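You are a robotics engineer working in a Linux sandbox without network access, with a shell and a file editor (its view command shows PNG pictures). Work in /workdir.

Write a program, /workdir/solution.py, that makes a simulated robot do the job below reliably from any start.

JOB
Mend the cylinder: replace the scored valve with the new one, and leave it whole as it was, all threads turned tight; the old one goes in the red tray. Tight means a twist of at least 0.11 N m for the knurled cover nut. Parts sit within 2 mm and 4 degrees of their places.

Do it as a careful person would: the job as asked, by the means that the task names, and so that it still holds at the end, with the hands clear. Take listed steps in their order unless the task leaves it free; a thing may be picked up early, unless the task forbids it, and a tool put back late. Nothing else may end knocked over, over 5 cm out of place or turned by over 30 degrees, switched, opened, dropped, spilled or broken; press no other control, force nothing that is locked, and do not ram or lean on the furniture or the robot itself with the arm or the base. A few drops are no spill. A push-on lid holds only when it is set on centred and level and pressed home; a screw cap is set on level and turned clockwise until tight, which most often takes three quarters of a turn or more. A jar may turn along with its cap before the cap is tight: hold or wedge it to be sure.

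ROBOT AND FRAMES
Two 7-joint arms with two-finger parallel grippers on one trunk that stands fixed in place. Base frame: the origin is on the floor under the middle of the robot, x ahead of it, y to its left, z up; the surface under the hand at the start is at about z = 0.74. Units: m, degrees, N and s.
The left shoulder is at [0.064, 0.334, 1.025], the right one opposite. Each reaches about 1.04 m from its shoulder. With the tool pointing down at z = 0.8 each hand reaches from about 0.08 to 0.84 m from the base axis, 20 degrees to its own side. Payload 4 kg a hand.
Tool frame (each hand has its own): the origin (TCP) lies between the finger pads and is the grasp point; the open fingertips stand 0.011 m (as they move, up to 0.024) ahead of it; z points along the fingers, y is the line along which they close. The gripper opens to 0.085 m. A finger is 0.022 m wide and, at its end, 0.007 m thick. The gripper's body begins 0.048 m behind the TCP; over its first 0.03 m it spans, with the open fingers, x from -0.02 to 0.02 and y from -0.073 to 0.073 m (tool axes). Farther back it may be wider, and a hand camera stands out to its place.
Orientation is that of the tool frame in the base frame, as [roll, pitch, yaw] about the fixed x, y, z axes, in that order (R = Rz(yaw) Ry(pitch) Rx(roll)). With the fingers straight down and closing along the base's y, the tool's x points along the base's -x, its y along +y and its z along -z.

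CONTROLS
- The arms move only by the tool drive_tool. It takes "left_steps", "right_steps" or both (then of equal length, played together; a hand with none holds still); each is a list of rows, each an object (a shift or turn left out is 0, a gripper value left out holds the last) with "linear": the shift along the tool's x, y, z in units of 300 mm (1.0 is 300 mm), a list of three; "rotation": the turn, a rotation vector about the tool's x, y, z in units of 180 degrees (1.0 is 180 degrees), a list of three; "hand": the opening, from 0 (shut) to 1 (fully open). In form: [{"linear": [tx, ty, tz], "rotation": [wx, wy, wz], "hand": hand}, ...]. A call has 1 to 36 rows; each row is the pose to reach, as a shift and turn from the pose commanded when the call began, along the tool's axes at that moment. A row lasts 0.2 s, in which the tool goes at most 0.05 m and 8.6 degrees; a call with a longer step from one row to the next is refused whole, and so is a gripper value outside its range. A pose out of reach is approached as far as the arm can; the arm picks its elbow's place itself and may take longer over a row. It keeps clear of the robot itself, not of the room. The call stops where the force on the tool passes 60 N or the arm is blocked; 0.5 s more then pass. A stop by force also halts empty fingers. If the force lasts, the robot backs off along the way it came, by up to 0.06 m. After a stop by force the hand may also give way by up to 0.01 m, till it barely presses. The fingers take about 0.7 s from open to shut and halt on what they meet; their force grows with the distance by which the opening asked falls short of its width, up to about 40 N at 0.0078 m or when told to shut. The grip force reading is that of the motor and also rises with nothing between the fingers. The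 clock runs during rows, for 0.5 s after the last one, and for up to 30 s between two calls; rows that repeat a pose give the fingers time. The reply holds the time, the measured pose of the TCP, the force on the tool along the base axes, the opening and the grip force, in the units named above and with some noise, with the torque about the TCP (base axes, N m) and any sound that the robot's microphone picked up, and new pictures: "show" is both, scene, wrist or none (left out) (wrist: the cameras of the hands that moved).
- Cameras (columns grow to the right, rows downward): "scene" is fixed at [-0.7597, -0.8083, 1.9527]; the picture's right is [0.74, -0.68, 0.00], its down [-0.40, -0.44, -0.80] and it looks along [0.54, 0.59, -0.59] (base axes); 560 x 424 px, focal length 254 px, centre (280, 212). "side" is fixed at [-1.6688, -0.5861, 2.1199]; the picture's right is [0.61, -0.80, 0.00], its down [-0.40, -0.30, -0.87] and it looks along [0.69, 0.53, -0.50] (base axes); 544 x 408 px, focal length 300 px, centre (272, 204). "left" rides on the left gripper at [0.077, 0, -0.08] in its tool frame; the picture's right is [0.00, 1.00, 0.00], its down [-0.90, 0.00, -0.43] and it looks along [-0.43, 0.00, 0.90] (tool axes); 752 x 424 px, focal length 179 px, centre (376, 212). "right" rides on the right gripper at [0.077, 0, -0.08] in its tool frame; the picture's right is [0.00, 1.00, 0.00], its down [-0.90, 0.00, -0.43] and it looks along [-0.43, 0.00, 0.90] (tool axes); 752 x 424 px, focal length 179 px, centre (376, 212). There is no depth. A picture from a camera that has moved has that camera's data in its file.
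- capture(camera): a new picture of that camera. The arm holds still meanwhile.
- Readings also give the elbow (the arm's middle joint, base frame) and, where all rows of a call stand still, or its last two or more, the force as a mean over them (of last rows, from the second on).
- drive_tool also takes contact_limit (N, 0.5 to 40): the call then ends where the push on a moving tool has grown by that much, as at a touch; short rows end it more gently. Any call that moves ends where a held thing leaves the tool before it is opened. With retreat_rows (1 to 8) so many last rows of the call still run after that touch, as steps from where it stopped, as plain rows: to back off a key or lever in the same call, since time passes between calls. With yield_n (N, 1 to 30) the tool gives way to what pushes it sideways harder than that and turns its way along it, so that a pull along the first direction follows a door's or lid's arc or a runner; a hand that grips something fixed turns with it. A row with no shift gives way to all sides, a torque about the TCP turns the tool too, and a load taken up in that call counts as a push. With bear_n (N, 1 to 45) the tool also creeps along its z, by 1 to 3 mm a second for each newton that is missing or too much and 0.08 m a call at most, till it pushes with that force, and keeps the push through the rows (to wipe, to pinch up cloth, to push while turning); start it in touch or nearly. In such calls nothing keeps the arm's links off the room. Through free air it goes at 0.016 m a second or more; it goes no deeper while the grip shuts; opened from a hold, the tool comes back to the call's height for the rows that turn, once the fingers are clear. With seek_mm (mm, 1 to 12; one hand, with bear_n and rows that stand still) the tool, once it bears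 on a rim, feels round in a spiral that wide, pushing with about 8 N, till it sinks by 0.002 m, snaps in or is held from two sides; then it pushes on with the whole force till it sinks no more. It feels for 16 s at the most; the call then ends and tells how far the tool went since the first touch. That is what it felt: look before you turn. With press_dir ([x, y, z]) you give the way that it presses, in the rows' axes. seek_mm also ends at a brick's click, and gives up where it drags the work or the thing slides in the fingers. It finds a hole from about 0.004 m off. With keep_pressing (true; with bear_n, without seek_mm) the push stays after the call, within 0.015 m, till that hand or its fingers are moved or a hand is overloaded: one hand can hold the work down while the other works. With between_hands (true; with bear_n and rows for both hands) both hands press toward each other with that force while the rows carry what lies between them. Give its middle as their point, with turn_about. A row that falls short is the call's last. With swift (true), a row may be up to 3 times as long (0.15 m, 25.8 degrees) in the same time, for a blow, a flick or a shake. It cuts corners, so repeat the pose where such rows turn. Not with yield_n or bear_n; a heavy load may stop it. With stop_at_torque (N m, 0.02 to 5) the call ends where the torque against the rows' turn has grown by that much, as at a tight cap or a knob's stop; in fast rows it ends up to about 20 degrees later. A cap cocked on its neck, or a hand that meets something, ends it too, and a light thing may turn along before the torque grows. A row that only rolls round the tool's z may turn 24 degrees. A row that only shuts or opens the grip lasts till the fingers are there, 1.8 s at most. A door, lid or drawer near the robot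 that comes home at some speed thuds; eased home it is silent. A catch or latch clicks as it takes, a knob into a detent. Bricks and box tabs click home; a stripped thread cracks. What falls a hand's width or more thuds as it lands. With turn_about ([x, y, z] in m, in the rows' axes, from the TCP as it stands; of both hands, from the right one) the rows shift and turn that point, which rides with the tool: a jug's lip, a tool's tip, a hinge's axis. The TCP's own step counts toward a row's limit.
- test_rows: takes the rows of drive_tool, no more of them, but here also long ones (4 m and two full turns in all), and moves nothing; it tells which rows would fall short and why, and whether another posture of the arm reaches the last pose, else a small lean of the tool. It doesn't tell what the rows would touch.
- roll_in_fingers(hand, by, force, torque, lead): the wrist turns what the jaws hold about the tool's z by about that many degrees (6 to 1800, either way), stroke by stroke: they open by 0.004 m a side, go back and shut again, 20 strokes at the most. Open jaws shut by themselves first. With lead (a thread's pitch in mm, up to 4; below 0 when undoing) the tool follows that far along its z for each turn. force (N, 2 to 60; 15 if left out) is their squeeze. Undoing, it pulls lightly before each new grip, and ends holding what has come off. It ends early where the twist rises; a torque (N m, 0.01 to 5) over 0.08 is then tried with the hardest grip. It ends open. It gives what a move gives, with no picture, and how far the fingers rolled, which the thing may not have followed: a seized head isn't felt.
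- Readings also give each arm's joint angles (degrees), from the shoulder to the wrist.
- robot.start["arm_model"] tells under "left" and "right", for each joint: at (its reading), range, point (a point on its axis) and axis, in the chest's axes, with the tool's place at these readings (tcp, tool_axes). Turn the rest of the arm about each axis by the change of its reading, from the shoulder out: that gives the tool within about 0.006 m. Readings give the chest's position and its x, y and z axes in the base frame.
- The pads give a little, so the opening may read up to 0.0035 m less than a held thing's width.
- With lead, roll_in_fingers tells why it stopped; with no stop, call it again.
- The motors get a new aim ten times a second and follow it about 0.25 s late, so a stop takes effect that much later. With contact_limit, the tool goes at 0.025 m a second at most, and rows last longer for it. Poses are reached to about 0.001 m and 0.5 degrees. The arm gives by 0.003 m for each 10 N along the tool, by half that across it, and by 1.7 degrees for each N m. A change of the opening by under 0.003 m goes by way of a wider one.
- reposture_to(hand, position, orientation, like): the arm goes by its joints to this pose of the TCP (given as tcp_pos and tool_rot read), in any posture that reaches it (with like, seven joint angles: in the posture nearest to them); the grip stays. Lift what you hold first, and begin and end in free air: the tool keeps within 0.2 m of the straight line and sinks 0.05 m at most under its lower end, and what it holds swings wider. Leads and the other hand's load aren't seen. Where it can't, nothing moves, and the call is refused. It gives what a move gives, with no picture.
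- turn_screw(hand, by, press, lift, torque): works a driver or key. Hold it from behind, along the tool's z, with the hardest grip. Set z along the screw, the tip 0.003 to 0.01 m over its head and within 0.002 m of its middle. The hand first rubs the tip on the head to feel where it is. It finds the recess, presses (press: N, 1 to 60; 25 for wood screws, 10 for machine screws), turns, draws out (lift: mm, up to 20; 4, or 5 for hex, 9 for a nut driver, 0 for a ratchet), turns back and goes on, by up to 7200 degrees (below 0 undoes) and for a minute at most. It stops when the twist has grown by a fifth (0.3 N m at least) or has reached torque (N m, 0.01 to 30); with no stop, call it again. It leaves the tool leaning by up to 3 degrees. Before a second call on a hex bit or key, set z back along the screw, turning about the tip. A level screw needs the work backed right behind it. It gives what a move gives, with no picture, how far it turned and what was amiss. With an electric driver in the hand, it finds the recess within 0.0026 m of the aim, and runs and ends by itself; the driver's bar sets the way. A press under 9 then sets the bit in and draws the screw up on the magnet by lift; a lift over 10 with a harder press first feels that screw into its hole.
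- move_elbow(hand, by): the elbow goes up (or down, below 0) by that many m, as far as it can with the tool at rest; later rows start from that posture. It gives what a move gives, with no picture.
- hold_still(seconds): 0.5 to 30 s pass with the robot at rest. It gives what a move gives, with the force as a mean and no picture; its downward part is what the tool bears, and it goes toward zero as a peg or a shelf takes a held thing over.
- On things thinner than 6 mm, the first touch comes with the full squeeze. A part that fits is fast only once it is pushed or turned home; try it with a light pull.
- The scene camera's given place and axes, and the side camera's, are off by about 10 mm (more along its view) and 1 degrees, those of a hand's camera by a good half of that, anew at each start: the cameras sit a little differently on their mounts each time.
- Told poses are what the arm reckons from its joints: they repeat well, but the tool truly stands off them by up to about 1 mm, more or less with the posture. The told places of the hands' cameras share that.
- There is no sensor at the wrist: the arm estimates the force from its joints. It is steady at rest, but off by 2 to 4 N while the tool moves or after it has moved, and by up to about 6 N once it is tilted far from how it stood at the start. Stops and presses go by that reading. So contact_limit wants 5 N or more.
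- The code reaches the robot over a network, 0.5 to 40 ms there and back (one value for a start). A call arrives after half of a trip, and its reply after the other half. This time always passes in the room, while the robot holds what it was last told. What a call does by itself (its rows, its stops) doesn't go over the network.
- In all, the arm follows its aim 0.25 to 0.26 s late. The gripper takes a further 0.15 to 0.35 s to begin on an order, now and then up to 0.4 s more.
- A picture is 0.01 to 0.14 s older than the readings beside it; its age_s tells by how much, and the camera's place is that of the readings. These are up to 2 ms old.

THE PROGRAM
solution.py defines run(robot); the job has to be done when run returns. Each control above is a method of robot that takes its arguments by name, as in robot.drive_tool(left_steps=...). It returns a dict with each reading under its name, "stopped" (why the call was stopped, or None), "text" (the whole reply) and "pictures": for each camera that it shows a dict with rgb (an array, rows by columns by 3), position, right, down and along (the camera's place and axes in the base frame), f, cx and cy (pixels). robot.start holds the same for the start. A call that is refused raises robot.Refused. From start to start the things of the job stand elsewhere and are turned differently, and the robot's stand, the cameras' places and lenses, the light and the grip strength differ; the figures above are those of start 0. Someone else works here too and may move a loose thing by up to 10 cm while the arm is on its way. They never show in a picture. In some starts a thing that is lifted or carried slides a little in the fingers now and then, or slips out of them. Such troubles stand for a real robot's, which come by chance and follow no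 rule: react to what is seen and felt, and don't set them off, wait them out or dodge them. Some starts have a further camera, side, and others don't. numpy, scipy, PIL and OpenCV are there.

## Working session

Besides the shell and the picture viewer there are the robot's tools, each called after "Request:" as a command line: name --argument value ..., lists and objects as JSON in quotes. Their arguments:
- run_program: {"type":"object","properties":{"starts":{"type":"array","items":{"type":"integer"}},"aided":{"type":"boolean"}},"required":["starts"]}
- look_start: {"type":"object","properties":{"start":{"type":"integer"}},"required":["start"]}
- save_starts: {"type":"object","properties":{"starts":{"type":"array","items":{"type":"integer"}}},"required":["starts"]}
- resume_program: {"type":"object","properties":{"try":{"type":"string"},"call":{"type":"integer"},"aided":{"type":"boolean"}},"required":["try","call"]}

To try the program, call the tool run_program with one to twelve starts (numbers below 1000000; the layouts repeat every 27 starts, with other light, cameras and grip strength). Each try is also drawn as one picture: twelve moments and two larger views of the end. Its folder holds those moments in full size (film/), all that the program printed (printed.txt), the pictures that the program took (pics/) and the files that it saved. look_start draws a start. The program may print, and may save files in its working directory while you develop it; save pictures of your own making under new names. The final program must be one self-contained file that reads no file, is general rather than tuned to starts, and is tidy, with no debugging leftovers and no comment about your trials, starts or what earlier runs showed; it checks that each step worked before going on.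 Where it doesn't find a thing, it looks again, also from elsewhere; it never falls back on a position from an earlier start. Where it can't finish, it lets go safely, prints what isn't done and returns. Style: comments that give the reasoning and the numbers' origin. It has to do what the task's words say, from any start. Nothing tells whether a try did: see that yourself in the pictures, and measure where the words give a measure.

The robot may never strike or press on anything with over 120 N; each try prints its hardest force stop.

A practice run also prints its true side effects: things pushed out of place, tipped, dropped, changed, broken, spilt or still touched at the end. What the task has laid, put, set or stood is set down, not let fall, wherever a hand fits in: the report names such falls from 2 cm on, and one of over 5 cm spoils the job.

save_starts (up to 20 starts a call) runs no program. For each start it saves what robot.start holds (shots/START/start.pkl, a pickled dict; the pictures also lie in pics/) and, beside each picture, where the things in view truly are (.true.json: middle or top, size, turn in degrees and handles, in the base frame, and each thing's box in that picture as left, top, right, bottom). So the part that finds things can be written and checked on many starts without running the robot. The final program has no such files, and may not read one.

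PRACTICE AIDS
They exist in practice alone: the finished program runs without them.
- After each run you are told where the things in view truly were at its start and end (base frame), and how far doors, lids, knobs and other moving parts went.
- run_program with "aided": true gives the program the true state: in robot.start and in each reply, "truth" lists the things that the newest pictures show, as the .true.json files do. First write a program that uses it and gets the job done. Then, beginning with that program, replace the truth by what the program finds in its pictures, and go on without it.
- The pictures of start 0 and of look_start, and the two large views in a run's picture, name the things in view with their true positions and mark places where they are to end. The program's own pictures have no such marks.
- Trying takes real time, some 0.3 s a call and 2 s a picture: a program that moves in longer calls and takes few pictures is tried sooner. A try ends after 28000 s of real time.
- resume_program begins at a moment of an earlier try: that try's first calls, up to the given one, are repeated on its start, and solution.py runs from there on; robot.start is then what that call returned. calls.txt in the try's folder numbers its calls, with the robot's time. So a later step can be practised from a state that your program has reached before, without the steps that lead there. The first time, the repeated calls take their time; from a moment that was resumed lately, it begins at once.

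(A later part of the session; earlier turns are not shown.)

```bash
cd /workdir && wc -l src/*.py && cat src/0_head.py src/1_geometry.py src/2_parts.py
```

```text
   13 src/0_head.py
  169 src/1_geometry.py
   45 src/2_parts.py
  169 src/3_vision.py
  144 src/4_arm.py
  245 src/5_table.py
  552 src/6_job.py
 1337 total
"""Mend the steam cylinder: swap its scored slide valve for the new one.

The right hand does all of the work and sees with its own camera:
  1. find the cylinder, and use its nuts and bolts to correct the camera's given place;
  2. undo the four nuts, and lay them and the cover on bare table;
  3. set the scored valve in the red tray, and the new one over the collar of the valve rod;
  4. put the cover back, run the nuts down, and tighten them crosswise.
Every part is looked at just before it is gripped and again once it is let go. One that has been
moved, or has slipped from the fingers, is looked for and picked up anew.

Lengths are in mm and angles in degrees; only the class Arm deals in the robot's own units.
"""

import contextlib
import itertools

import cv2
import numpy as np
from scipy import ndimage
from scipy.optimize import least_squares
from scipy.spatial.transform import Rotation


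class Trouble(Exception):
    """A step has failed in spite of its retries."""


class Blocked(Trouble):
    """The hand has met something, or the end of its reach, on the way to a pose."""

    def __init__(self, goal):
        super().__init__("the hand doesn't get to where it is needed")
        self.goal = goal


class Slipped(Exception):
    """The part that was held has left the fingers."""


# ---------------------------------------------------------------- geometry

def pose(place=(0, 0, 0), yaw=0.0, axes=None):
    """A 4 x 4 frame, turned about z by yaw or with the given axes."""
    frame = np.eye(4)
    frame[:3, :3] = Rotation.from_euler("z", yaw, degrees=True).as_matrix() if axes is None else axes
    frame[:3, 3] = place
    return frame


def nudge(change):
    """Frames from rows of three shifts and a rotation vector."""
    change = np.asarray(change, float)
    frames = np.tile(np.eye(4), change.shape[:-1] + (1, 1))
    frames[..., :3, :3] = Rotation.from_rotvec(change[..., 3:], degrees=True).as_matrix()
    frames[..., :3, 3] = change[..., :3]
    return frames


def shift(x=0.0, y=0.0, z=0.0):
    return pose((x, y, z))


def turn(x=0.0, y=0.0, z=0.0):
    return nudge((0, 0, 0, x, y, z))


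def placed(frame, points):
    return np.asarray(points, float) @ frame[:3, :3].T + frame[:3, 3]


def relative(frame, other):
    """The other frame as seen from the first."""
    return np.linalg.inv(frame) @ other


def rotation_of(frame):
    return Rotation.from_matrix(frame[:3, :3]).as_rotvec(degrees=True)


def yaw_of(frame):
    return np.degrees(np.arctan2(frame[1, 0], frame[0, 0]))


def tilt_of(frame):
    return np.degrees(np.arccos(np.clip(frame[2, 2], -1, 1)))


def wrap(angle):
    return (angle + 180) % 360 - 180


def apart(one, other):
    """Level distance between two frames."""
    return np.linalg.norm(one[:2, 3] - other[:2, 3])


def around(reach, step):
    return np.arange(-int(reach / step), int(reach / step) + 1) * step


class Solid:
    """A convex prism: its edges, and what it hides from an eye."""

    def __init__(self, outline, low, high, frame=np.eye(4), drawn=("top", "bottom", "side")):
        count = len(outline)
        below, above = (placed(frame, np.c_[outline, np.full(count, z)]) for z in (low, high))
        up = frame[:3, 2]
        sides = np.cross(np.roll(below, -1, 0) - below, up)
        sides /= np.linalg.norm(sides, axis=1, keepdims=True)
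        self.corners = np.vstack([below, above])
        self.normals = np.vstack([sides, up, -up])
        self.offsets = (self.normals * np.vstack([below, above[0], below[0]])).sum(1)
        self.edges = []
        for i in range(count):
            j = (i + 1) % count
            edges = dict(top=(above[i], above[j], sides[i], up), bottom=(below[i], below[j], sides[i], -up),
                         side=(below[j], above[j], sides[i], sides[j]))
            self.edges += [edges[kind] for kind in drawn]

    def gaps(self, points):
        """About how far some points are outside it; below 0 they are inside."""
        return (points @ self.normals.T - self.offsets).max(1)

    def hides(self, points, eye):
        outside = points @ self.normals.T - self.offsets + 0.01
        rate = (eye - points) @ self.normals.T
        crossing = -outside / np.where(np.abs(rate) < 1e-9, 1e-9, rate)
        enters = np.where(rate < 0, crossing, 0).max(1)
        leaves = np.where(rate >= 0, crossing, 1).min(1)
        return enters < leaves


def block(x0, x1, y0, y1, low, high, **more):
    return Solid([(x0, y0), (x1, y0), (x1, y1), (x0, y1)], low, high, **more)


def slab(half_x, half_y, low, high, **more):
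    return block(-half_x, half_x, -half_y, half_y, low, high, **more)


def drum(x, y, radius, low, high, sides=20, **more):
    angles = (np.arange(sides) + 0.5) * 2 * np.pi / sides
    return Solid(np.c_[x + radius * np.cos(angles), y + radius * np.sin(angles)], low, high, **more)


def ring(x, y, radius, z):
    return drum(x, y, radius, z - 0.001, z, drawn=("top",))


class Shape:
    """Solids that move as one, with points strung along their edges every `gap` mm."""

    def __init__(self, solids, gap=1.5):
        self.solids = solids
        self.corners = np.vstack([solid.corners for solid in solids])
        self.middle = np.array([0, 0, self.corners[:, 2].max() / 2])
        self.radius = np.linalg.norm(self.corners[:, :2], axis=1).max()
        axis = np.linspace(0 * self.middle, 2 * self.middle, 7)
        self.core = axis[np.min([solid.gaps(axis) for solid in solids], axis=0) < 0.1]
        rows = []
        for start, end, face, other_face in itertools.chain(*(solid.edges for solid in solids)):
            length = np.linalg.norm(end - start)
            count = max(1, round(length / gap))
            rows += [(start + (end - start) * (i + 0.5) / count, (end - start) / count, face, other_face)
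                     for i in range(count)]
        self.points, self.runs, self.faces, self.other_faces = np.array(rows).transpose(1, 0, 2)

    def lowest(self, frame):
        return placed(frame, self.corners)[:, 2].min()

    def outline(self, frame, view):
        """The edge points that show in a view, and the bit of edge that each stands for."""
        eye = relative(frame, view.camera)[:3, 3]
        one, other = (((eye - self.points) * faces).sum(1) > 0 for faces in (self.faces, self.other_faces))
        # Between the facets of a round body there is no crease: only its skyline shows.
        crease = (self.faces * self.other_faces).sum(1) < 0.6
        shown = np.flatnonzero(np.where(crease, one | other, one != other))
        for solid in self.solids:
            shown = shown[~solid.hides(self.points[shown], eye)]
        return self.points[shown], self.runs[shown]


# ---------------------------------------------------------------- the parts
# Sizes are those of the kit, measured in the hand camera's pictures. Each part has its origin in
# the middle of its underside. The cylinder's x points to its rods, a valve's x to its T-slot.

TABLE = 740.0               # as the task gives it; a touch on the cover corrects it
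CORNERS = np.array([(1, 1), (-1, -1), (1, -1), (-1, 1)])    # crosswise, as nuts are tightened
STUDS = CORNERS * (41.55, 33.55)
BOLTS = CORNERS * (64.0, 48.0)
PLATE_TOP, BOLT_TOP, CHEST_FLOOR, RIM, COVER_TOP, NUT_TOP = 8.0, 14.0, 72.0, 94.0, 100.0, 112.0
THREAD, PITCH = 6.0, 1.0    # a nut takes hold 6 mm over its seat
VALVE_SEAT = 3.0            # along the chest, with the T-slot round the rod's collar
TRAY_FLOOR = 4.0
TOP_ONLY, NO_EDGES = dict(drawn=("top",)), dict(drawn=())


def rod(start, end, radius, height, **more):
    return drum(0, 0, radius, start, end, frame=shift(z=height) @ turn(y=90), **more)


def walls(x, y, thick, low, high):
    far_x, far_y = x + thick, y + thick
    return [block(*sides, low, high, **TOP_ONLY) for sides in
            ((x, far_x, -y, y), (-far_x, -x, -y, y), (-far_x, far_x, y, far_y), (-far_x, far_x, -far_y, -y))]


BASE = [slab(75, 58, -10, PLATE_TOP, **TOP_ONLY), slab(47, 39, 0, CHEST_FLOOR - 1, **NO_EDGES),
        rod(-55, 55, 27, 40, **NO_EDGES), rod(55, 86, 2.5, 83), rod(58, 100, 4, 40),
        *(drum(x, y, 5.2, 0, BOLT_TOP, **TOP_ONLY) for x, y in BOLTS)]
PORTS = [block(x0, x1, -9.4, 9.4, CHEST_FLOOR - 0.01, CHEST_FLOOR, **TOP_ONLY)
         for x0, x1 in ((-12.3, -9.2), (-3.4, 3.4), (9.2, 12.3))]
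CYLINDER = Shape([*BASE, slab(48, 40, CHEST_FLOOR - 1, COVER_TOP, **TOP_ONLY),
                  *(ring(x, y, radius, NUT_TOP) for x, y in STUDS for radius in (3, 7.8))], gap=4)
CHEST = Shape(BASE + PORTS + walls(36, 28, 11, CHEST_FLOOR - 1, RIM), gap=2)
FIXED = CHEST.solids + [drum(x, y, 2.5, RIM, NUT_TOP) for x, y in STUDS]
COVER = Shape([slab(48, 40, 0, 6), drum(0, 0, 12, 6, 20, sides=6), drum(0, 0, 6.5, 20, 26.3, **TOP_ONLY),
               ring(0, 0, 4.2, 26.3), *(ring(x, y, 3.5, 6) for x, y in STUDS)], gap=2)
VALVE = Shape([block(-19.3, 14.7, -15, 15, 0, 6), slab(15, 10, 6, 20),
               *(block(x0, 23.5, *sorted((side * y0, side * y1)), 8.4, 20)
                 for side in (1, -1) for x0, y0, y1 in ((15, 7.3, 10), (20.6, 3.1, 7.3)))])
NUT = Shape([drum(0, 0, 7, 0, 1, **NO_EDGES), drum(0, 0, 7.8, 1, 12), ring(0, 0, 3, 12)])
TRAY = Shape([slab(57, 47, -10, TRAY_FLOOR, **NO_EDGES), *walls(57, 47, 3, 0, 22)], gap=4)
NUT_MARK = Shape([ring(0, 0, radius, 0) for radius in (2, 3, 3.5, 7.8)])
BOLT_MARK = Shape([ring(0, 0, radius, 0) for radius in (4.5, 5.5)])
```

```bash
cd /workdir && cat src/6_job.py
```

```text
# ---------------------------------------------------------------- the job

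CARRY = 165.0       # the tool's height over the table on its way: what it holds clears the studs by 19 mm
OVERVIEW = 300.0    # from here a picture takes in the whole workplace
HOVER = 24.0        # the last look is taken this far short of a touch
LOOKOUTS = (((-20, 120), (-140, 0), (-20, -120)), ((-160, 200), (40, 0), (-160, -200)))     # from the cylinder
TIGHT = 0.17        # N m: half as much again as the task asks, since the twist is only an estimate


def lifted(tool, level=TABLE + CARRY):
    return shift(z=max(level - tool[2, 3], 0)) @ tool


class Job:
    def __init__(self, robot):
        self.robot = robot
        self.arm, self.idle_arm = Arm(robot, "right"), Arm(robot, "left")
        self.nuts = [Nut(f"nut {number + 1}") for number in range(len(STUDS))]
        self.cover, self.tray = Cover("the cover"), Tray("the red tray")
        self.old, self.new = ScoredValve("the scored valve"), Valve("the new valve")
        self.cylinder = self.table = None
        self.hold = None        # the held part's pose in the tool's frame
        self.awkward = False    # whether it is held only well enough to be laid somewhere better

    def others(self, part=None):
        parts = [*self.nuts, self.cover, self.tray, self.old, self.new]
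        return [other for other in parts if other is not part and other.frame is not None and not other.lost]

    # ---- getting about

    def travel(self, goal, opening=None):
        """Go up, across with the hand upright, and down to a pose, feeling for anything in the way down."""
        arm = self.arm
        if apart(arm.aim, goal) > 5 or np.linalg.norm(rotation_of(relative(arm.aim, goal))) > 10:
            level = max(TABLE + CARRY, arm.aim[2, 3] - 2, goal[2, 3])
            if arm.aim[2, 3] < level - 5:
                arm.move(lifted(arm.aim, level), 30)
            for tool in (arm.aim, goal):
                if tilt_of(tool) < 170:
                    arm.move(lifted(hand_at(tool[:3, 3], heading_of(tool)), level), 30)
            arm.reach(lifted(goal, level), opening)
            arm.raise_elbow()
        if goal[2, 3] < min(arm.aim[2, 3], TABLE + CARRY) - 5 and arm.move(goal, 5, opening, contact_limit=12) > 5:
            raise Blocked(goal)
        miss = np.abs(relative(arm.tool, goal)[:3, 3]).max()
        if miss > 0.4 or opening is not None and abs(opening - arm.opening) > 1:
            arm.reach(goal, opening)

    def handiest(self, part, choices, opening, bulk=HAND):
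        """Of some poses of the tool and their awkwardness, the one that leaves the hand room and suits the arm."""
        def effort(tool, awkward):
            wrist = wrist_angle(tool)
            # The wrist can't lean far along the arm, and out to the right it takes the elbow with it.
            outward = (tool[:2, 3] - SHOULDER[:2]) / apart(tool, pose(SHOULDER))
            missed = sum(np.allclose(tool[:3, :3], miss[:3, :3], atol=0.3) and apart(tool, miss) < 20
                         for miss in part.misses)
            return (abs(wrist - self.arm.joints[6]) / 2 + 10 * max(abs(wrist) - 130, 0) + 10 * awkward
                    + 300 * abs(tool[:2, 2] @ outward) + 200 * max(tool[1, 2], 0) + 800 * missed)

        gap = self.table.gauge(self.others(part))
        best, least = None, np.inf
        for tool, awkward in sorted(choices, key=lambda choice: effort(*choice)):
            cost = effort(tool, awkward)
            if cost >= least:
                break
            if not part.fitted:
                # Points on the hand are 22 mm apart, so a corner can poke between them.
                for points, margin in ((bulk, 15), (fingers(opening(tool)), 3)):
                    cost += 3000 * max(1 - gap(placed(tool, points)) / margin, 0) ** 2
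            if cost < least:
                best, least = (tool, awkward), cost
        return best

    # ---- finding things

    def look_from(self, tool, opening=None):
        """A view from a pose of the tool, or from as near to it as the hand gets."""
        with contextlib.suppress(Blocked):
            self.travel(tool, None if self.arm.load else opening)
        return self.arm.look()

    def overview(self, frame, spots=LOOKOUTS[0]):
        return [self.look_from(hand_at((*frame[:2, 3] + spot, TABLE + OVERVIEW), 180)) for spot in spots]

    def find_cylinder(self):
        """Look for it in the right hand's reach, from the start's pose and then from others."""
        middle = pose((SHOULDER[0] + 450, SHOULDER[1] - 60, TABLE))
        for spot in (None, (-100, 0), (-50, -180), (-50, 180)):
            views = self.overview(middle, [spot]) if spot else [self.arm.view_from(self.robot.start)]
            frame, _ = search(CYLINDER, views, middle, 300, 6, range(0, 180, 15), free=UPRIGHT, keep=12)[0]
            frame[2, 3] = TABLE
            views = self.overview(frame)
            sightings = [(view, *mark) for view in views for mark in sight_marks(view, frame)]
            self.cylinder = calibrate(self.arm.lens, sightings, frame)
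            if self.cylinder is not None:
                return views, sightings
        raise Trouble("the cylinder isn't to be found")

    def measure_cylinder(self, views, sightings):
        """Close views from three sides tell the camera's error from the cylinder's place, all but the height."""
        for x, y, heading in ((50, 20, 270), (0, 0, 270), (-50, -20, 90), (0, 0, 90), (0, 0, 180)):
            views.append(self.look_from(hand_at(self.cylinder[:3, 3] + (x, y, CARRY), heading)))
            sightings += [(views[-1], *mark) for mark in sight_marks(views[-1], self.cylinder)]
        frame = calibrate(self.arm.lens, sightings, self.cylinder)
        if frame is None:
            raise Trouble("the views of the cylinder don't agree")
        # The height is felt on the cover, halfway between its boss and its end.
        touch = min((frame @ hand_at((32, 0, COVER_TOP + TIP), spin) for spin in (90, 270)),
                    key=lambda tool: abs(wrist_angle(tool)))
        self.travel(shift(z=HOVER) @ touch, opening=3)
        self.arm.feel(shift(z=-15) @ touch)
        if not self.arm.stopped:
            raise Trouble("the cover isn't felt where it was seen")
        frame = calibrate(self.arm.lens, sightings, shift(z=self.arm.tool[2, 3] - touch[2, 3]) @ frame)
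        # Nuts and bolts look the same from both ends; the rods tell which is which.
        self.cylinder = max((frame, frame @ turn(z=180)), key=lambda each: score_of(CYLINDER, views, each))

    def survey(self):
        # The left hand starts over the workplace; it waits in front of its own shoulder.
        self.idle_arm.reach(pose((400, 250, TABLE + 360), axes=self.idle_arm.tool[:3, :3]))
        views, sightings = self.find_cylinder()
        self.measure_cylinder(views, sightings)
        for nut, stud in zip(self.nuts, STUDS):
            nut.home = self.cylinder @ shift(*stud, COVER_TOP)
        self.cover.home = self.cylinder @ shift(z=RIM)
        self.old.home = self.new.home = self.cylinder @ shift(VALVE_SEAT, 0, CHEST_FLOOR)
        for part in (*self.nuts, self.cover, self.old):
            part.frame, part.fitted = part.home, True
        self.table = Table(self.cylinder, views)
        self.table.learn(views, self.others())
        for part in (self.tray, self.new):
            self.look_for(part, views)
            self.table.learn(views, self.others())

    def hidden(self, point, view):
        """Whether the cylinder stands between the camera and a point beside it."""
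        point, eye = placed(np.linalg.inv(self.cylinder), [point, view.camera[:3, 3]])
        return point[2] < CHEST_FLOOR and slab(48, 40, 0, COVER_TOP).hides(point[None], eye)[0]

    def best_match(self, part, found):
        """The best of some poses and scores, leaving out those that put the part inside something or in mid air."""
        gap = self.table.gauge(self.others(part), strangers=False)
        for frame, score in ranked(found):
            points = placed(frame, np.vstack([part.shape.corners, part.shape.core]))
            if -4 < min(gap(points), points[:, 2].min() - self.table.level) < 2 + part.shape.radius / 2:
                return frame, score
        return None, 0.0

    def sight(self, part, view):
        """Whether the part shows near where it was last, and lying the same way; if so, its pose is noted."""
        frame, score = self.best_match(part, search(part.shape, [view], part.frame, 14, 2, part.yaws))
        if score > part.seen:
            part.frame = frame
        return score > part.seen

    def match(self, part, views, place, fallen, close):
        """The best pose and score for a part near a place; one that has fallen may lie any way."""
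        views = [view for view in views if not self.hidden(place + part.shape.middle, view)]
        if len(views) < 2:
            return None, 0.0
        if not fallen:
            return self.best_match(part, search(part.shape, views, pose(place), 14, 2, part.yaws))
        found = [each for lie in (np.eye(4), *part.lies) for each in search(
            part.shape, views, part.resting(place, lie), 14, 2 if close else 3.5, part.yaws, (-4, 0, 4), UPRIGHT, 2)]
        if not close:
            return self.best_match(part, found)
        found = [fit(part.shape, views, frame, ANY_WAY, 2) for frame, _ in ranked(found)[:6]]
        frame, score = self.best_match(part, found)
        if frame is not None and tilt_of(frame) < 20:
            # Unless the pictures are clearly against it, it stands level, and on the table.
            level = part.resting((*placed(frame, part.shape.middle)[:2], frame[2, 3]), turn(z=yaw_of(frame)))
            for guess, free in ((shift(z=self.table.level - level[2, 3]) @ level, LEVEL), (level, UPRIGHT)):
                plain, plain_score = fit(part.shape, views, guess, free)
                if plain_score > 0.9 * score:
                    return plain, score
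        return frame, score

    def look_round(self, point):
        """Views of a point from three sides, each from as low as the hand has room."""
        gap = self.table.gauge(self.others())
        outward = np.append(point[:2] - self.cylinder[:2, 3], 0)
        point = point + outward * 25 / max(np.linalg.norm(outward), 50)
        views = []
        for heading in (90, 180, 270) if self.arm.joints[6] < 0 else (270, 180, 90):
            tool = hand_at(point + (0, 0, 70), heading)
            while gap(placed(tool, np.vstack([HAND, fingers(WIDEST), fingers(0)]))) < (50 if self.arm.load else 25):
                tool = shift(z=20) @ tool
            views.append(self.look_from(tool, opening=WIDEST))
        return views

    def likely_places(self, part, views, fallen):
        """Where it is worth trying the part's shape: at patches of its colour, and on top of the cylinder."""
        if part.colour:
            places = list(self.table.patches_of(part, views, self.others(part)))
        else:
            # The cover has the wood's colour, but its plate shows from afar, lying flat or propped on its boss.
            found = search(part.shape, views, self.cylinder, 360, 6, part.yaws, (0, 20), keep=24)
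            places = [np.append(frame[:2, 3], self.table.level) for frame, _ in ranked(found, 20)[:5]]
        if fallen and part.perches:
            places += list(placed(self.cylinder, grid((-30, 0, 30), (-26, 0, 26), part.perches)[:, :3]))
        return places

    def candidates(self, part, views, fallen):
        """Poses and scores from close by of what is like a part, in some views and then from two sets of places."""
        def likeness(views, place, close):
            frame, score = self.match(part, views, place, fallen, close)
            # What was there before the part fell is more likely to be something else.
            return frame, score * (0.7 if fallen and self.table.was_taken(place) else 1)

        checked = []
        for spots in ((None,) if views else ()) + LOOKOUTS:
            views = self.overview(self.cylinder, spots) if spots else views
            found = [likeness(views[:3], place, close=False) for place in self.likely_places(part, views, fallen)]
            for guess, score in ranked(found, 8)[:3]:
                if score > part.seen / 2 and all(apart(guess, other) > 8 for other in checked):
                    checked.append(guess)
                    middle = placed(guess, part.shape.middle)
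                    place = np.append(middle[:2], part.shape.lowest(guess))
                    yield likeness(self.look_round(middle), place, close=True)

    def look_for(self, part, views=None, fallen=False):
        """Search for a part till it is sure or there is nowhere else to look, and note its pose."""
        found = []
        for frame, score in self.candidates(part, views, fallen):
            # A fallen part may be half hidden. A fair likeness is worth a try: the fingers will tell.
            if score > part.seen * (0.7 if fallen else 1):
                found.append((frame, score))
            if score > part.sure:
                break
        if found:
            part.found_at(ranked(found)[0][0])
        elif part.lies and not fallen:
            self.look_for(part, fallen=True)
        else:
            raise Trouble(f"{part.name} isn't to be found")

    def find(self, part):
        """Look at a loose part where it was last, and search for it if it has gone."""
        above = [(lifted(hand_at(part.middle, heading)), 0) for heading in range(60, 301, 30)]
        # From the cylinder's side the camera would have the chest in its way.
        above = [(tool, max(apart(tool, self.cylinder) - apart(tool @ shift(x=77), self.cylinder), 0) / 3)
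                 for tool, _ in above]
        if not self.sight(part, self.look_from(self.handiest(part, above, lambda tool: WIDEST)[0], opening=60)):
            self.look_for(part)

    def height_error(self, part, frame):
        """How far a part is seen above a pose, its level place being known."""
        seen, _ = search(part.shape, [self.arm.look()], frame, 0, 1, heights=around(12, 0.5), free=("z",))[0]
        return seen[2, 3] - frame[2, 3]

    # ---- picking up and setting down

    def aim_at(self, part):
        """Hover short of the best grip on a part; returns that grip and the part's width in it."""
        grip, self.awkward = self.handiest(part, list(part.grips()), lambda tool: np.ptp(part.span(tool)) + part.play)
        width = np.ptp(part.span(grip))
        self.travel(grip @ shift(z=-HOVER), width + part.play)
        return grip, width

    def pick(self, part):
        """Grip a part and lift it clear."""
        arm = self.arm
        if not part.fitted:
            if self.stands(part):
                self.find(part)
            self.aim_at(part)
            if self.stands(part) and not self.sight(part, arm.look()):
                self.look_for(part)
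        grip, width = self.aim_at(part)
        # In the chest a wall can stop the fingers early; 2 mm of a part are enough to fish it out by.
        if arm.feel(grip, 4) < 6 or self.awkward and part.overlap(arm.tool) > 2:
            arm.grip(0)
        # Closing, the fingers centre the part between them. The pads give, so the opening reads up to 3.5 mm short.
        self.hold = shift(y=-np.mean(part.span(arm.tool))) @ relative(arm.tool, part.frame)
        if (8 if self.awkward else width - 3.5) < arm.opening < width + 5:
            if part.fitted and part in self.nuts:
                self.unscrew(part)
            arm.load, part.fitted = width, False
            if arm.feel(arm.aim @ shift(z=-HOVER), 4, limit=20) < 5:
                return
        part.misses.append(grip)
        part.lost = True
        arm.grip(width + part.play)
        arm.feel(grip @ shift(z=-HOVER), 5, limit=20)

    def stands(self, part):
        """Whether a part is upright on the table or in the tray, where one picture tells its place."""
        return tilt_of(part.frame) < 1 and part.frame[2, 3] < self.table.level + TRAY_FLOOR + 2

    def tool_for(self, frame):
        """Where the tool is when the held part is at this pose."""
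        return frame @ np.linalg.inv(self.hold)

    def let_go(self, part):
        self.arm.grip(self.arm.opening + part.play)
        self.arm.move(self.arm.aim @ shift(z=-HOVER), 8)

    def best_way_down(self, part, places):
        """The handiest pose of the tool that puts the held part on one of some places, upright if it can."""
        lie = np.eye(4) if tilt_of(self.hold) > 135 else DOWN @ self.hold
        choices = [(self.tool_for(part.resting(place, turn(z=yaw) @ lie)), 10 * (index > 0))
                   for index, place in enumerate(places) for yaw in range(0, 360, 15)]
        return self.handiest(part, choices, lambda tool: self.arm.load + part.play)[0]

    def touch_down(self, goal):
        self.travel(shift(z=HOVER) @ goal)
        self.arm.feel(shift(z=-10) @ goal)

    def set_down(self, part, goal):
        """Lower the held part till it bears, let go, and see whether it stands."""
        self.touch_down(goal)
        part.frame = goal @ self.hold
        self.let_go(part)
        part.lost = not (self.stands(part) and self.sight(part, self.arm.look()))
        return not part.lost

    def room_to_swing(self, part):
        """A pose of the fingertips on bare table about which the hand can lean both ways."""
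        sweep = np.vstack([placed(shift(z=TIP) @ leaning(np.eye(4), lean), HAND) for lean in (-SWING, 0, SWING)])
        size = max(part.shape.radius, 22)
        places = [self.table.free_place(self.others(part), size + room) for room in (45, 70, 100)]
        tools = [hand_at(place + (0, 0, SKIM + TIP), heading) for place in places for heading in range(0, 360, 15)]
        choices = [(tool, 60 * abs(np.cos(np.radians(wrist_angle(tool))))) for tool in tools]
        return self.handiest(part, choices, lambda tool: WIDEST, sweep)[0] @ shift(z=TIP)

    def roll_over(self, part):
        """Stand up a held part that is upside down or on its side: one swing of the hand for each face."""
        arm, width, tips = self.arm, self.arm.load, self.room_to_swing(part)
        tilt = np.degrees(np.arctan2(self.hold[0, 2], -self.hold[2, 2]))
        way, upright = np.copysign(1, tilt), turn(y=tilt) @ self.hold

        def lying(angle):
            return part.resting(tips[:3, 3] - (0, 0, SKIM), tips @ turn(y=-way * angle) @ upright)

        rests = [180, part.on_side] if abs(tilt) > (180 + part.on_side) / 2 else [part.on_side]
        angle, lean = rests[0], abs(tilt) - rests[0]
        for rest, next_rest in zip(rests, rests[1:] + [0]):
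            self.touch_down(self.tool_for(lying(angle)))
            # The fingers stay close beside it while the hand swings back, so that a nut can't roll away.
            # Their ends reach 3 mm past its middle, so that the slanting pads have enough of it.
            arm.grip(arm.opening + part.play)
            for each in np.linspace(lean, -SWING, 9):
                arm.feel(leaning(tips @ shift(x=-3 * way), way * each), 5)
            arm.grip(0)
            arm.load, self.hold = width, relative(arm.tool, lying(rest))
            # What the swing leaves short of the next face, it tips by its own weight.
            angle = max(rest - 2 * SWING, next_rest)
            lean = rest - angle - SWING
        self.set_down(part, self.tool_for(lying(angle)))

    def park(self, part):
        """Lay the held part on bare table near the cylinder, with room round it for the open fingers."""
        radius = max(part.shape.radius, 22) + (45 if self.awkward else 18)
        for _ in range(3):
            place = self.table.free_place(self.others(part), radius)
            goal = self.best_way_down(part, [place])
            self.travel(lifted(goal))
            part.frame = self.arm.tool @ self.hold
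            if not self.awkward:
                self.table.learn([self.arm.look()], self.others())
            if self.table.room(self.others(part))[self.table.away(place) < 1].min() > radius - 10:
                break
        return self.set_down(part, goal)

    def in_tray(self, part):
        x, y, z = relative(self.tray.frame, pose(part.middle))[:3, 3]
        return abs(x) < 47 and abs(y) < 37 and z < 22

    def put_in_tray(self, part):
        self.find(self.tray)
        places = placed(self.tray.frame, grid((0, -22, 22), (0, -12, 12), (TRAY_FLOOR,))[:, :3])
        return self.set_down(part, self.best_way_down(part, places)) and self.in_tray(part)

    def review_hold(self, part):
        """See whether the held part has slid. Of the small ones, too little shows to tell more than the height."""
        frame = self.arm.tool @ self.hold
        if part is self.cover:
            frame, _ = search(COVER, [self.arm.look()], frame, 4, 1, around(9, 3), around(10, 2), UPRIGHT)[0]
        else:
            frame = shift(z=self.height_error(part, frame)) @ frame
        self.hold = relative(self.arm.tool, frame)

    def lower_on(self, part, seat):
        """Lower the held part on to its seat on the cylinder; True if it has gone all the way."""
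        def is_down():
            return (self.arm.tool @ self.hold)[2, 3] - seat[2, 3] < 2.5

        def goal(above):
            tool = self.tool_for(seat)
            level = hand_at((0, 0, 0), heading_of(tool))
            return pose(seat[:3, 3] + (0, 0, above) - (level @ self.hold)[:3, 3]) @ level

        for _ in range(2):
            self.travel(goal(part.depth + 14))
            self.review_hold(part)
            self.arm.reach(goal(part.depth + 7))
            self.arm.feel(goal(-4))
            if not is_down():
                self.review_hold(part)
            if not is_down():
                self.arm.seek()
            if is_down():
                return True
        return False

    def check_seat(self, part):
        """Let go of a part on the cylinder, and see whether it sits as low as it should."""
        part.frame, part.fitted = part.home, True
        self.let_go(part)
        if abs(self.height_error(part, part.home)) > 2.5:
            self.recover(part)
        return part.fitted and part.frame[2, 3] - part.home[2, 3] < 2

    def seat(self, part):
        if self.lower_on(part, part.home):
            return self.check_seat(part)
        self.park(part)
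        return False

    def deliver(self, part, put):
        """Pick a part up and put it somewhere, anew if it is dropped or doesn't end up there."""
        part.misses = []
        for _ in range(30):
            try:
                if part.lost:
                    self.recover(part)
                elif not self.arm.load:
                    self.pick(part)
                elif tilt_of(self.hold) < 135 and abs(self.hold[1, 2]) < 0.6:
                    self.roll_over(part)
                elif self.awkward:
                    self.park(part)
                elif put(part):
                    return
            except Slipped:
                print(f"{part.name} has slipped from the fingers.".capitalize())
                part.frame, part.lost = self.arm.tool @ self.hold, True
            except Blocked as blocked:
                part.misses.append(blocked.goal)
        raise Trouble(f"{part.name} can't be brought to its place")

    def recover(self, part):
        """Find out what has become of a part that isn't where it was thought to be."""
        self.arm.move(lifted(self.arm.aim), 15)
        self.look_for(part, self.look_round(np.append(part.middle[:2], TABLE + RIM)), fallen=True)
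        part.lost = False
        # It may have dropped straight back into its place, or on to the mouth of its thread.
        off = relative(part.home, part.frame)
        square = part in self.nuts or abs(off[1, 0]) < 0.1
        part.fitted = square and apart(part.frame, part.home) < 2.5 and tilt_of(off) < 4 and off[2, 3] < THREAD + 3

    # ---- the nuts

    def unscrew(self, nut):
        """Roll a nut off its stud. A call lasts a minute, which is about two of the thread's six turns."""
        to_go = (nut.home[2, 3] + THREAD - nut.frame[2, 3]) / PITCH * 360
        for _ in range(10):
            if to_go < -180 or to_go < 360 and (self.arm.stopped or self.arm.opening < 20):
                # At the very mouth of the thread a nut can jam; half a turn inward frees it.
                self.arm.reach(self.nut_grip(nut, THREAD - 2), opening=24)
                to_go = self.arm.screw(180, torque=TIGHT)
            to_go -= self.arm.screw(-1800, force=40)
            if "come off" in self.arm.stopped:
                return
            if "nothing" in self.arm.stopped or "left the tool" in self.arm.stopped:
                raise Slipped
        raise Trouble(f"{nut.name} doesn't come off its stud")

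    def nut_grip(self, nut, height):
        """The tool round a nut that is so far up its thread, too high to rub on the cover once it is down."""
        return hand_at(nut.home[:3, 3] + (0, 0, height + TIP + 4), heading_of(self.arm.aim))

    def turn_tight(self, calls):
        """Turn a nut, by two turns a call, till it takes the torque. Returns how far that was, or None."""
        rolled = 0
        for _ in range(calls):
            rolled += self.arm.screw(720, torque=TIGHT)
            if "rose to the torque" in self.arm.stopped or "too hard" in self.arm.stopped:
                return rolled
        return None

    def screw_on(self, nut):
        """Set the held nut on its stud and run it down till it bears."""
        if not self.lower_on(nut, pose(nut.home[:3, 3] + (0, 0, THREAD), yaw_of(self.arm.aim @ self.hold))):
            self.park(nut)
            return False
        # One turn makes it fast on the thread; then the fingers can be centred on the stud.
        left = THREAD - PITCH * self.arm.screw(360, torque=TIGHT) / 360
        nut.frame, nut.fitted = shift(z=left) @ nut.home, True
        self.arm.reach(self.nut_grip(nut, left))
        rolled = self.turn_tight(4)
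        if not self.check_seat(nut):
            return False
        if rolled is None:
            # Both ends of a nut look alike, but upside down it slides over the thread and never draws tight.
            nut.frame, nut.fitted = nut.resting(nut.home[:3, 3], turn(x=180)), False
            return False
        # One that is tight a whole turn early has jammed, and has to come off again.
        return rolled / 360 > left / PITCH - 1

    def tighten(self, nut):
        """Try each nut twice more once all are down: drawing one down eases its neighbours."""
        grip = self.nut_grip(nut, 0)
        self.travel(shift(z=HOVER) @ grip, opening=30)
        self.arm.feel(grip, 4)
        # On a nut that is tight already, weak fingers can slip for some strokes before the torque is felt.
        if None in (self.turn_tight(4), self.turn_tight(4)) or not self.check_seat(nut):
            raise Trouble(f"{nut.name} doesn't come tight")

    # ---- all of it

    def check_tray(self):
        self.find(self.tray)
        self.find(self.old)
        if not self.in_tray(self.old):
            self.deliver(self.old, self.put_in_tray)

    def steps(self):
        return [("find the cylinder, the red tray and the new valve", self.survey),
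                *((f"take off {nut.name}", self.deliver, nut, self.park) for nut in self.nuts),
                ("take off the cover", self.deliver, self.cover, self.park),
                ("put the scored valve in the red tray", self.deliver, self.old, self.put_in_tray),
                ("fit the new valve", self.deliver, self.new, self.seat),
                ("put the cover back", self.deliver, self.cover, self.seat),
                *((f"screw on {nut.name}", self.deliver, nut, self.screw_on) for nut in self.nuts),
                *((f"tighten {nut.name}", self.tighten, nut) for nut in self.nuts),
                ("see that the scored valve is still in the red tray", self.check_tray)]

    def stand_clear(self):
        """Set down on bare table whatever is still held, and draw the open hand back."""
        arm = self.arm
        if arm.load:
            with contextlib.suppress(Slipped):
                with contextlib.suppress(Blocked):
                    self.travel(lifted(pose(self.table.free_place(self.others(), 80), axes=arm.aim[:3, :3])))
                arm.feel(shift(z=TABLE - arm.aim[2, 3]) @ arm.aim, 4)
        arm.grip(arm.opening + Part.play)
        arm.move(lifted(arm.aim, TABLE + OVERVIEW), 20)


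def run(robot):
    job = Job(robot)
    steps = job.steps()
    try:
        while steps:
            _, action, *arguments = steps[0]
            action(*arguments)
            steps.pop(0)
        print("Done: the new valve is fitted, the four nuts are tight, and the scored valve is in the red tray.")
    except (Trouble, robot.Refused) as trouble:
        print(f"Stopped: {trouble}. Not done: {'; '.join(step[0] for step in steps)}.")
    job.stand_clear()
```

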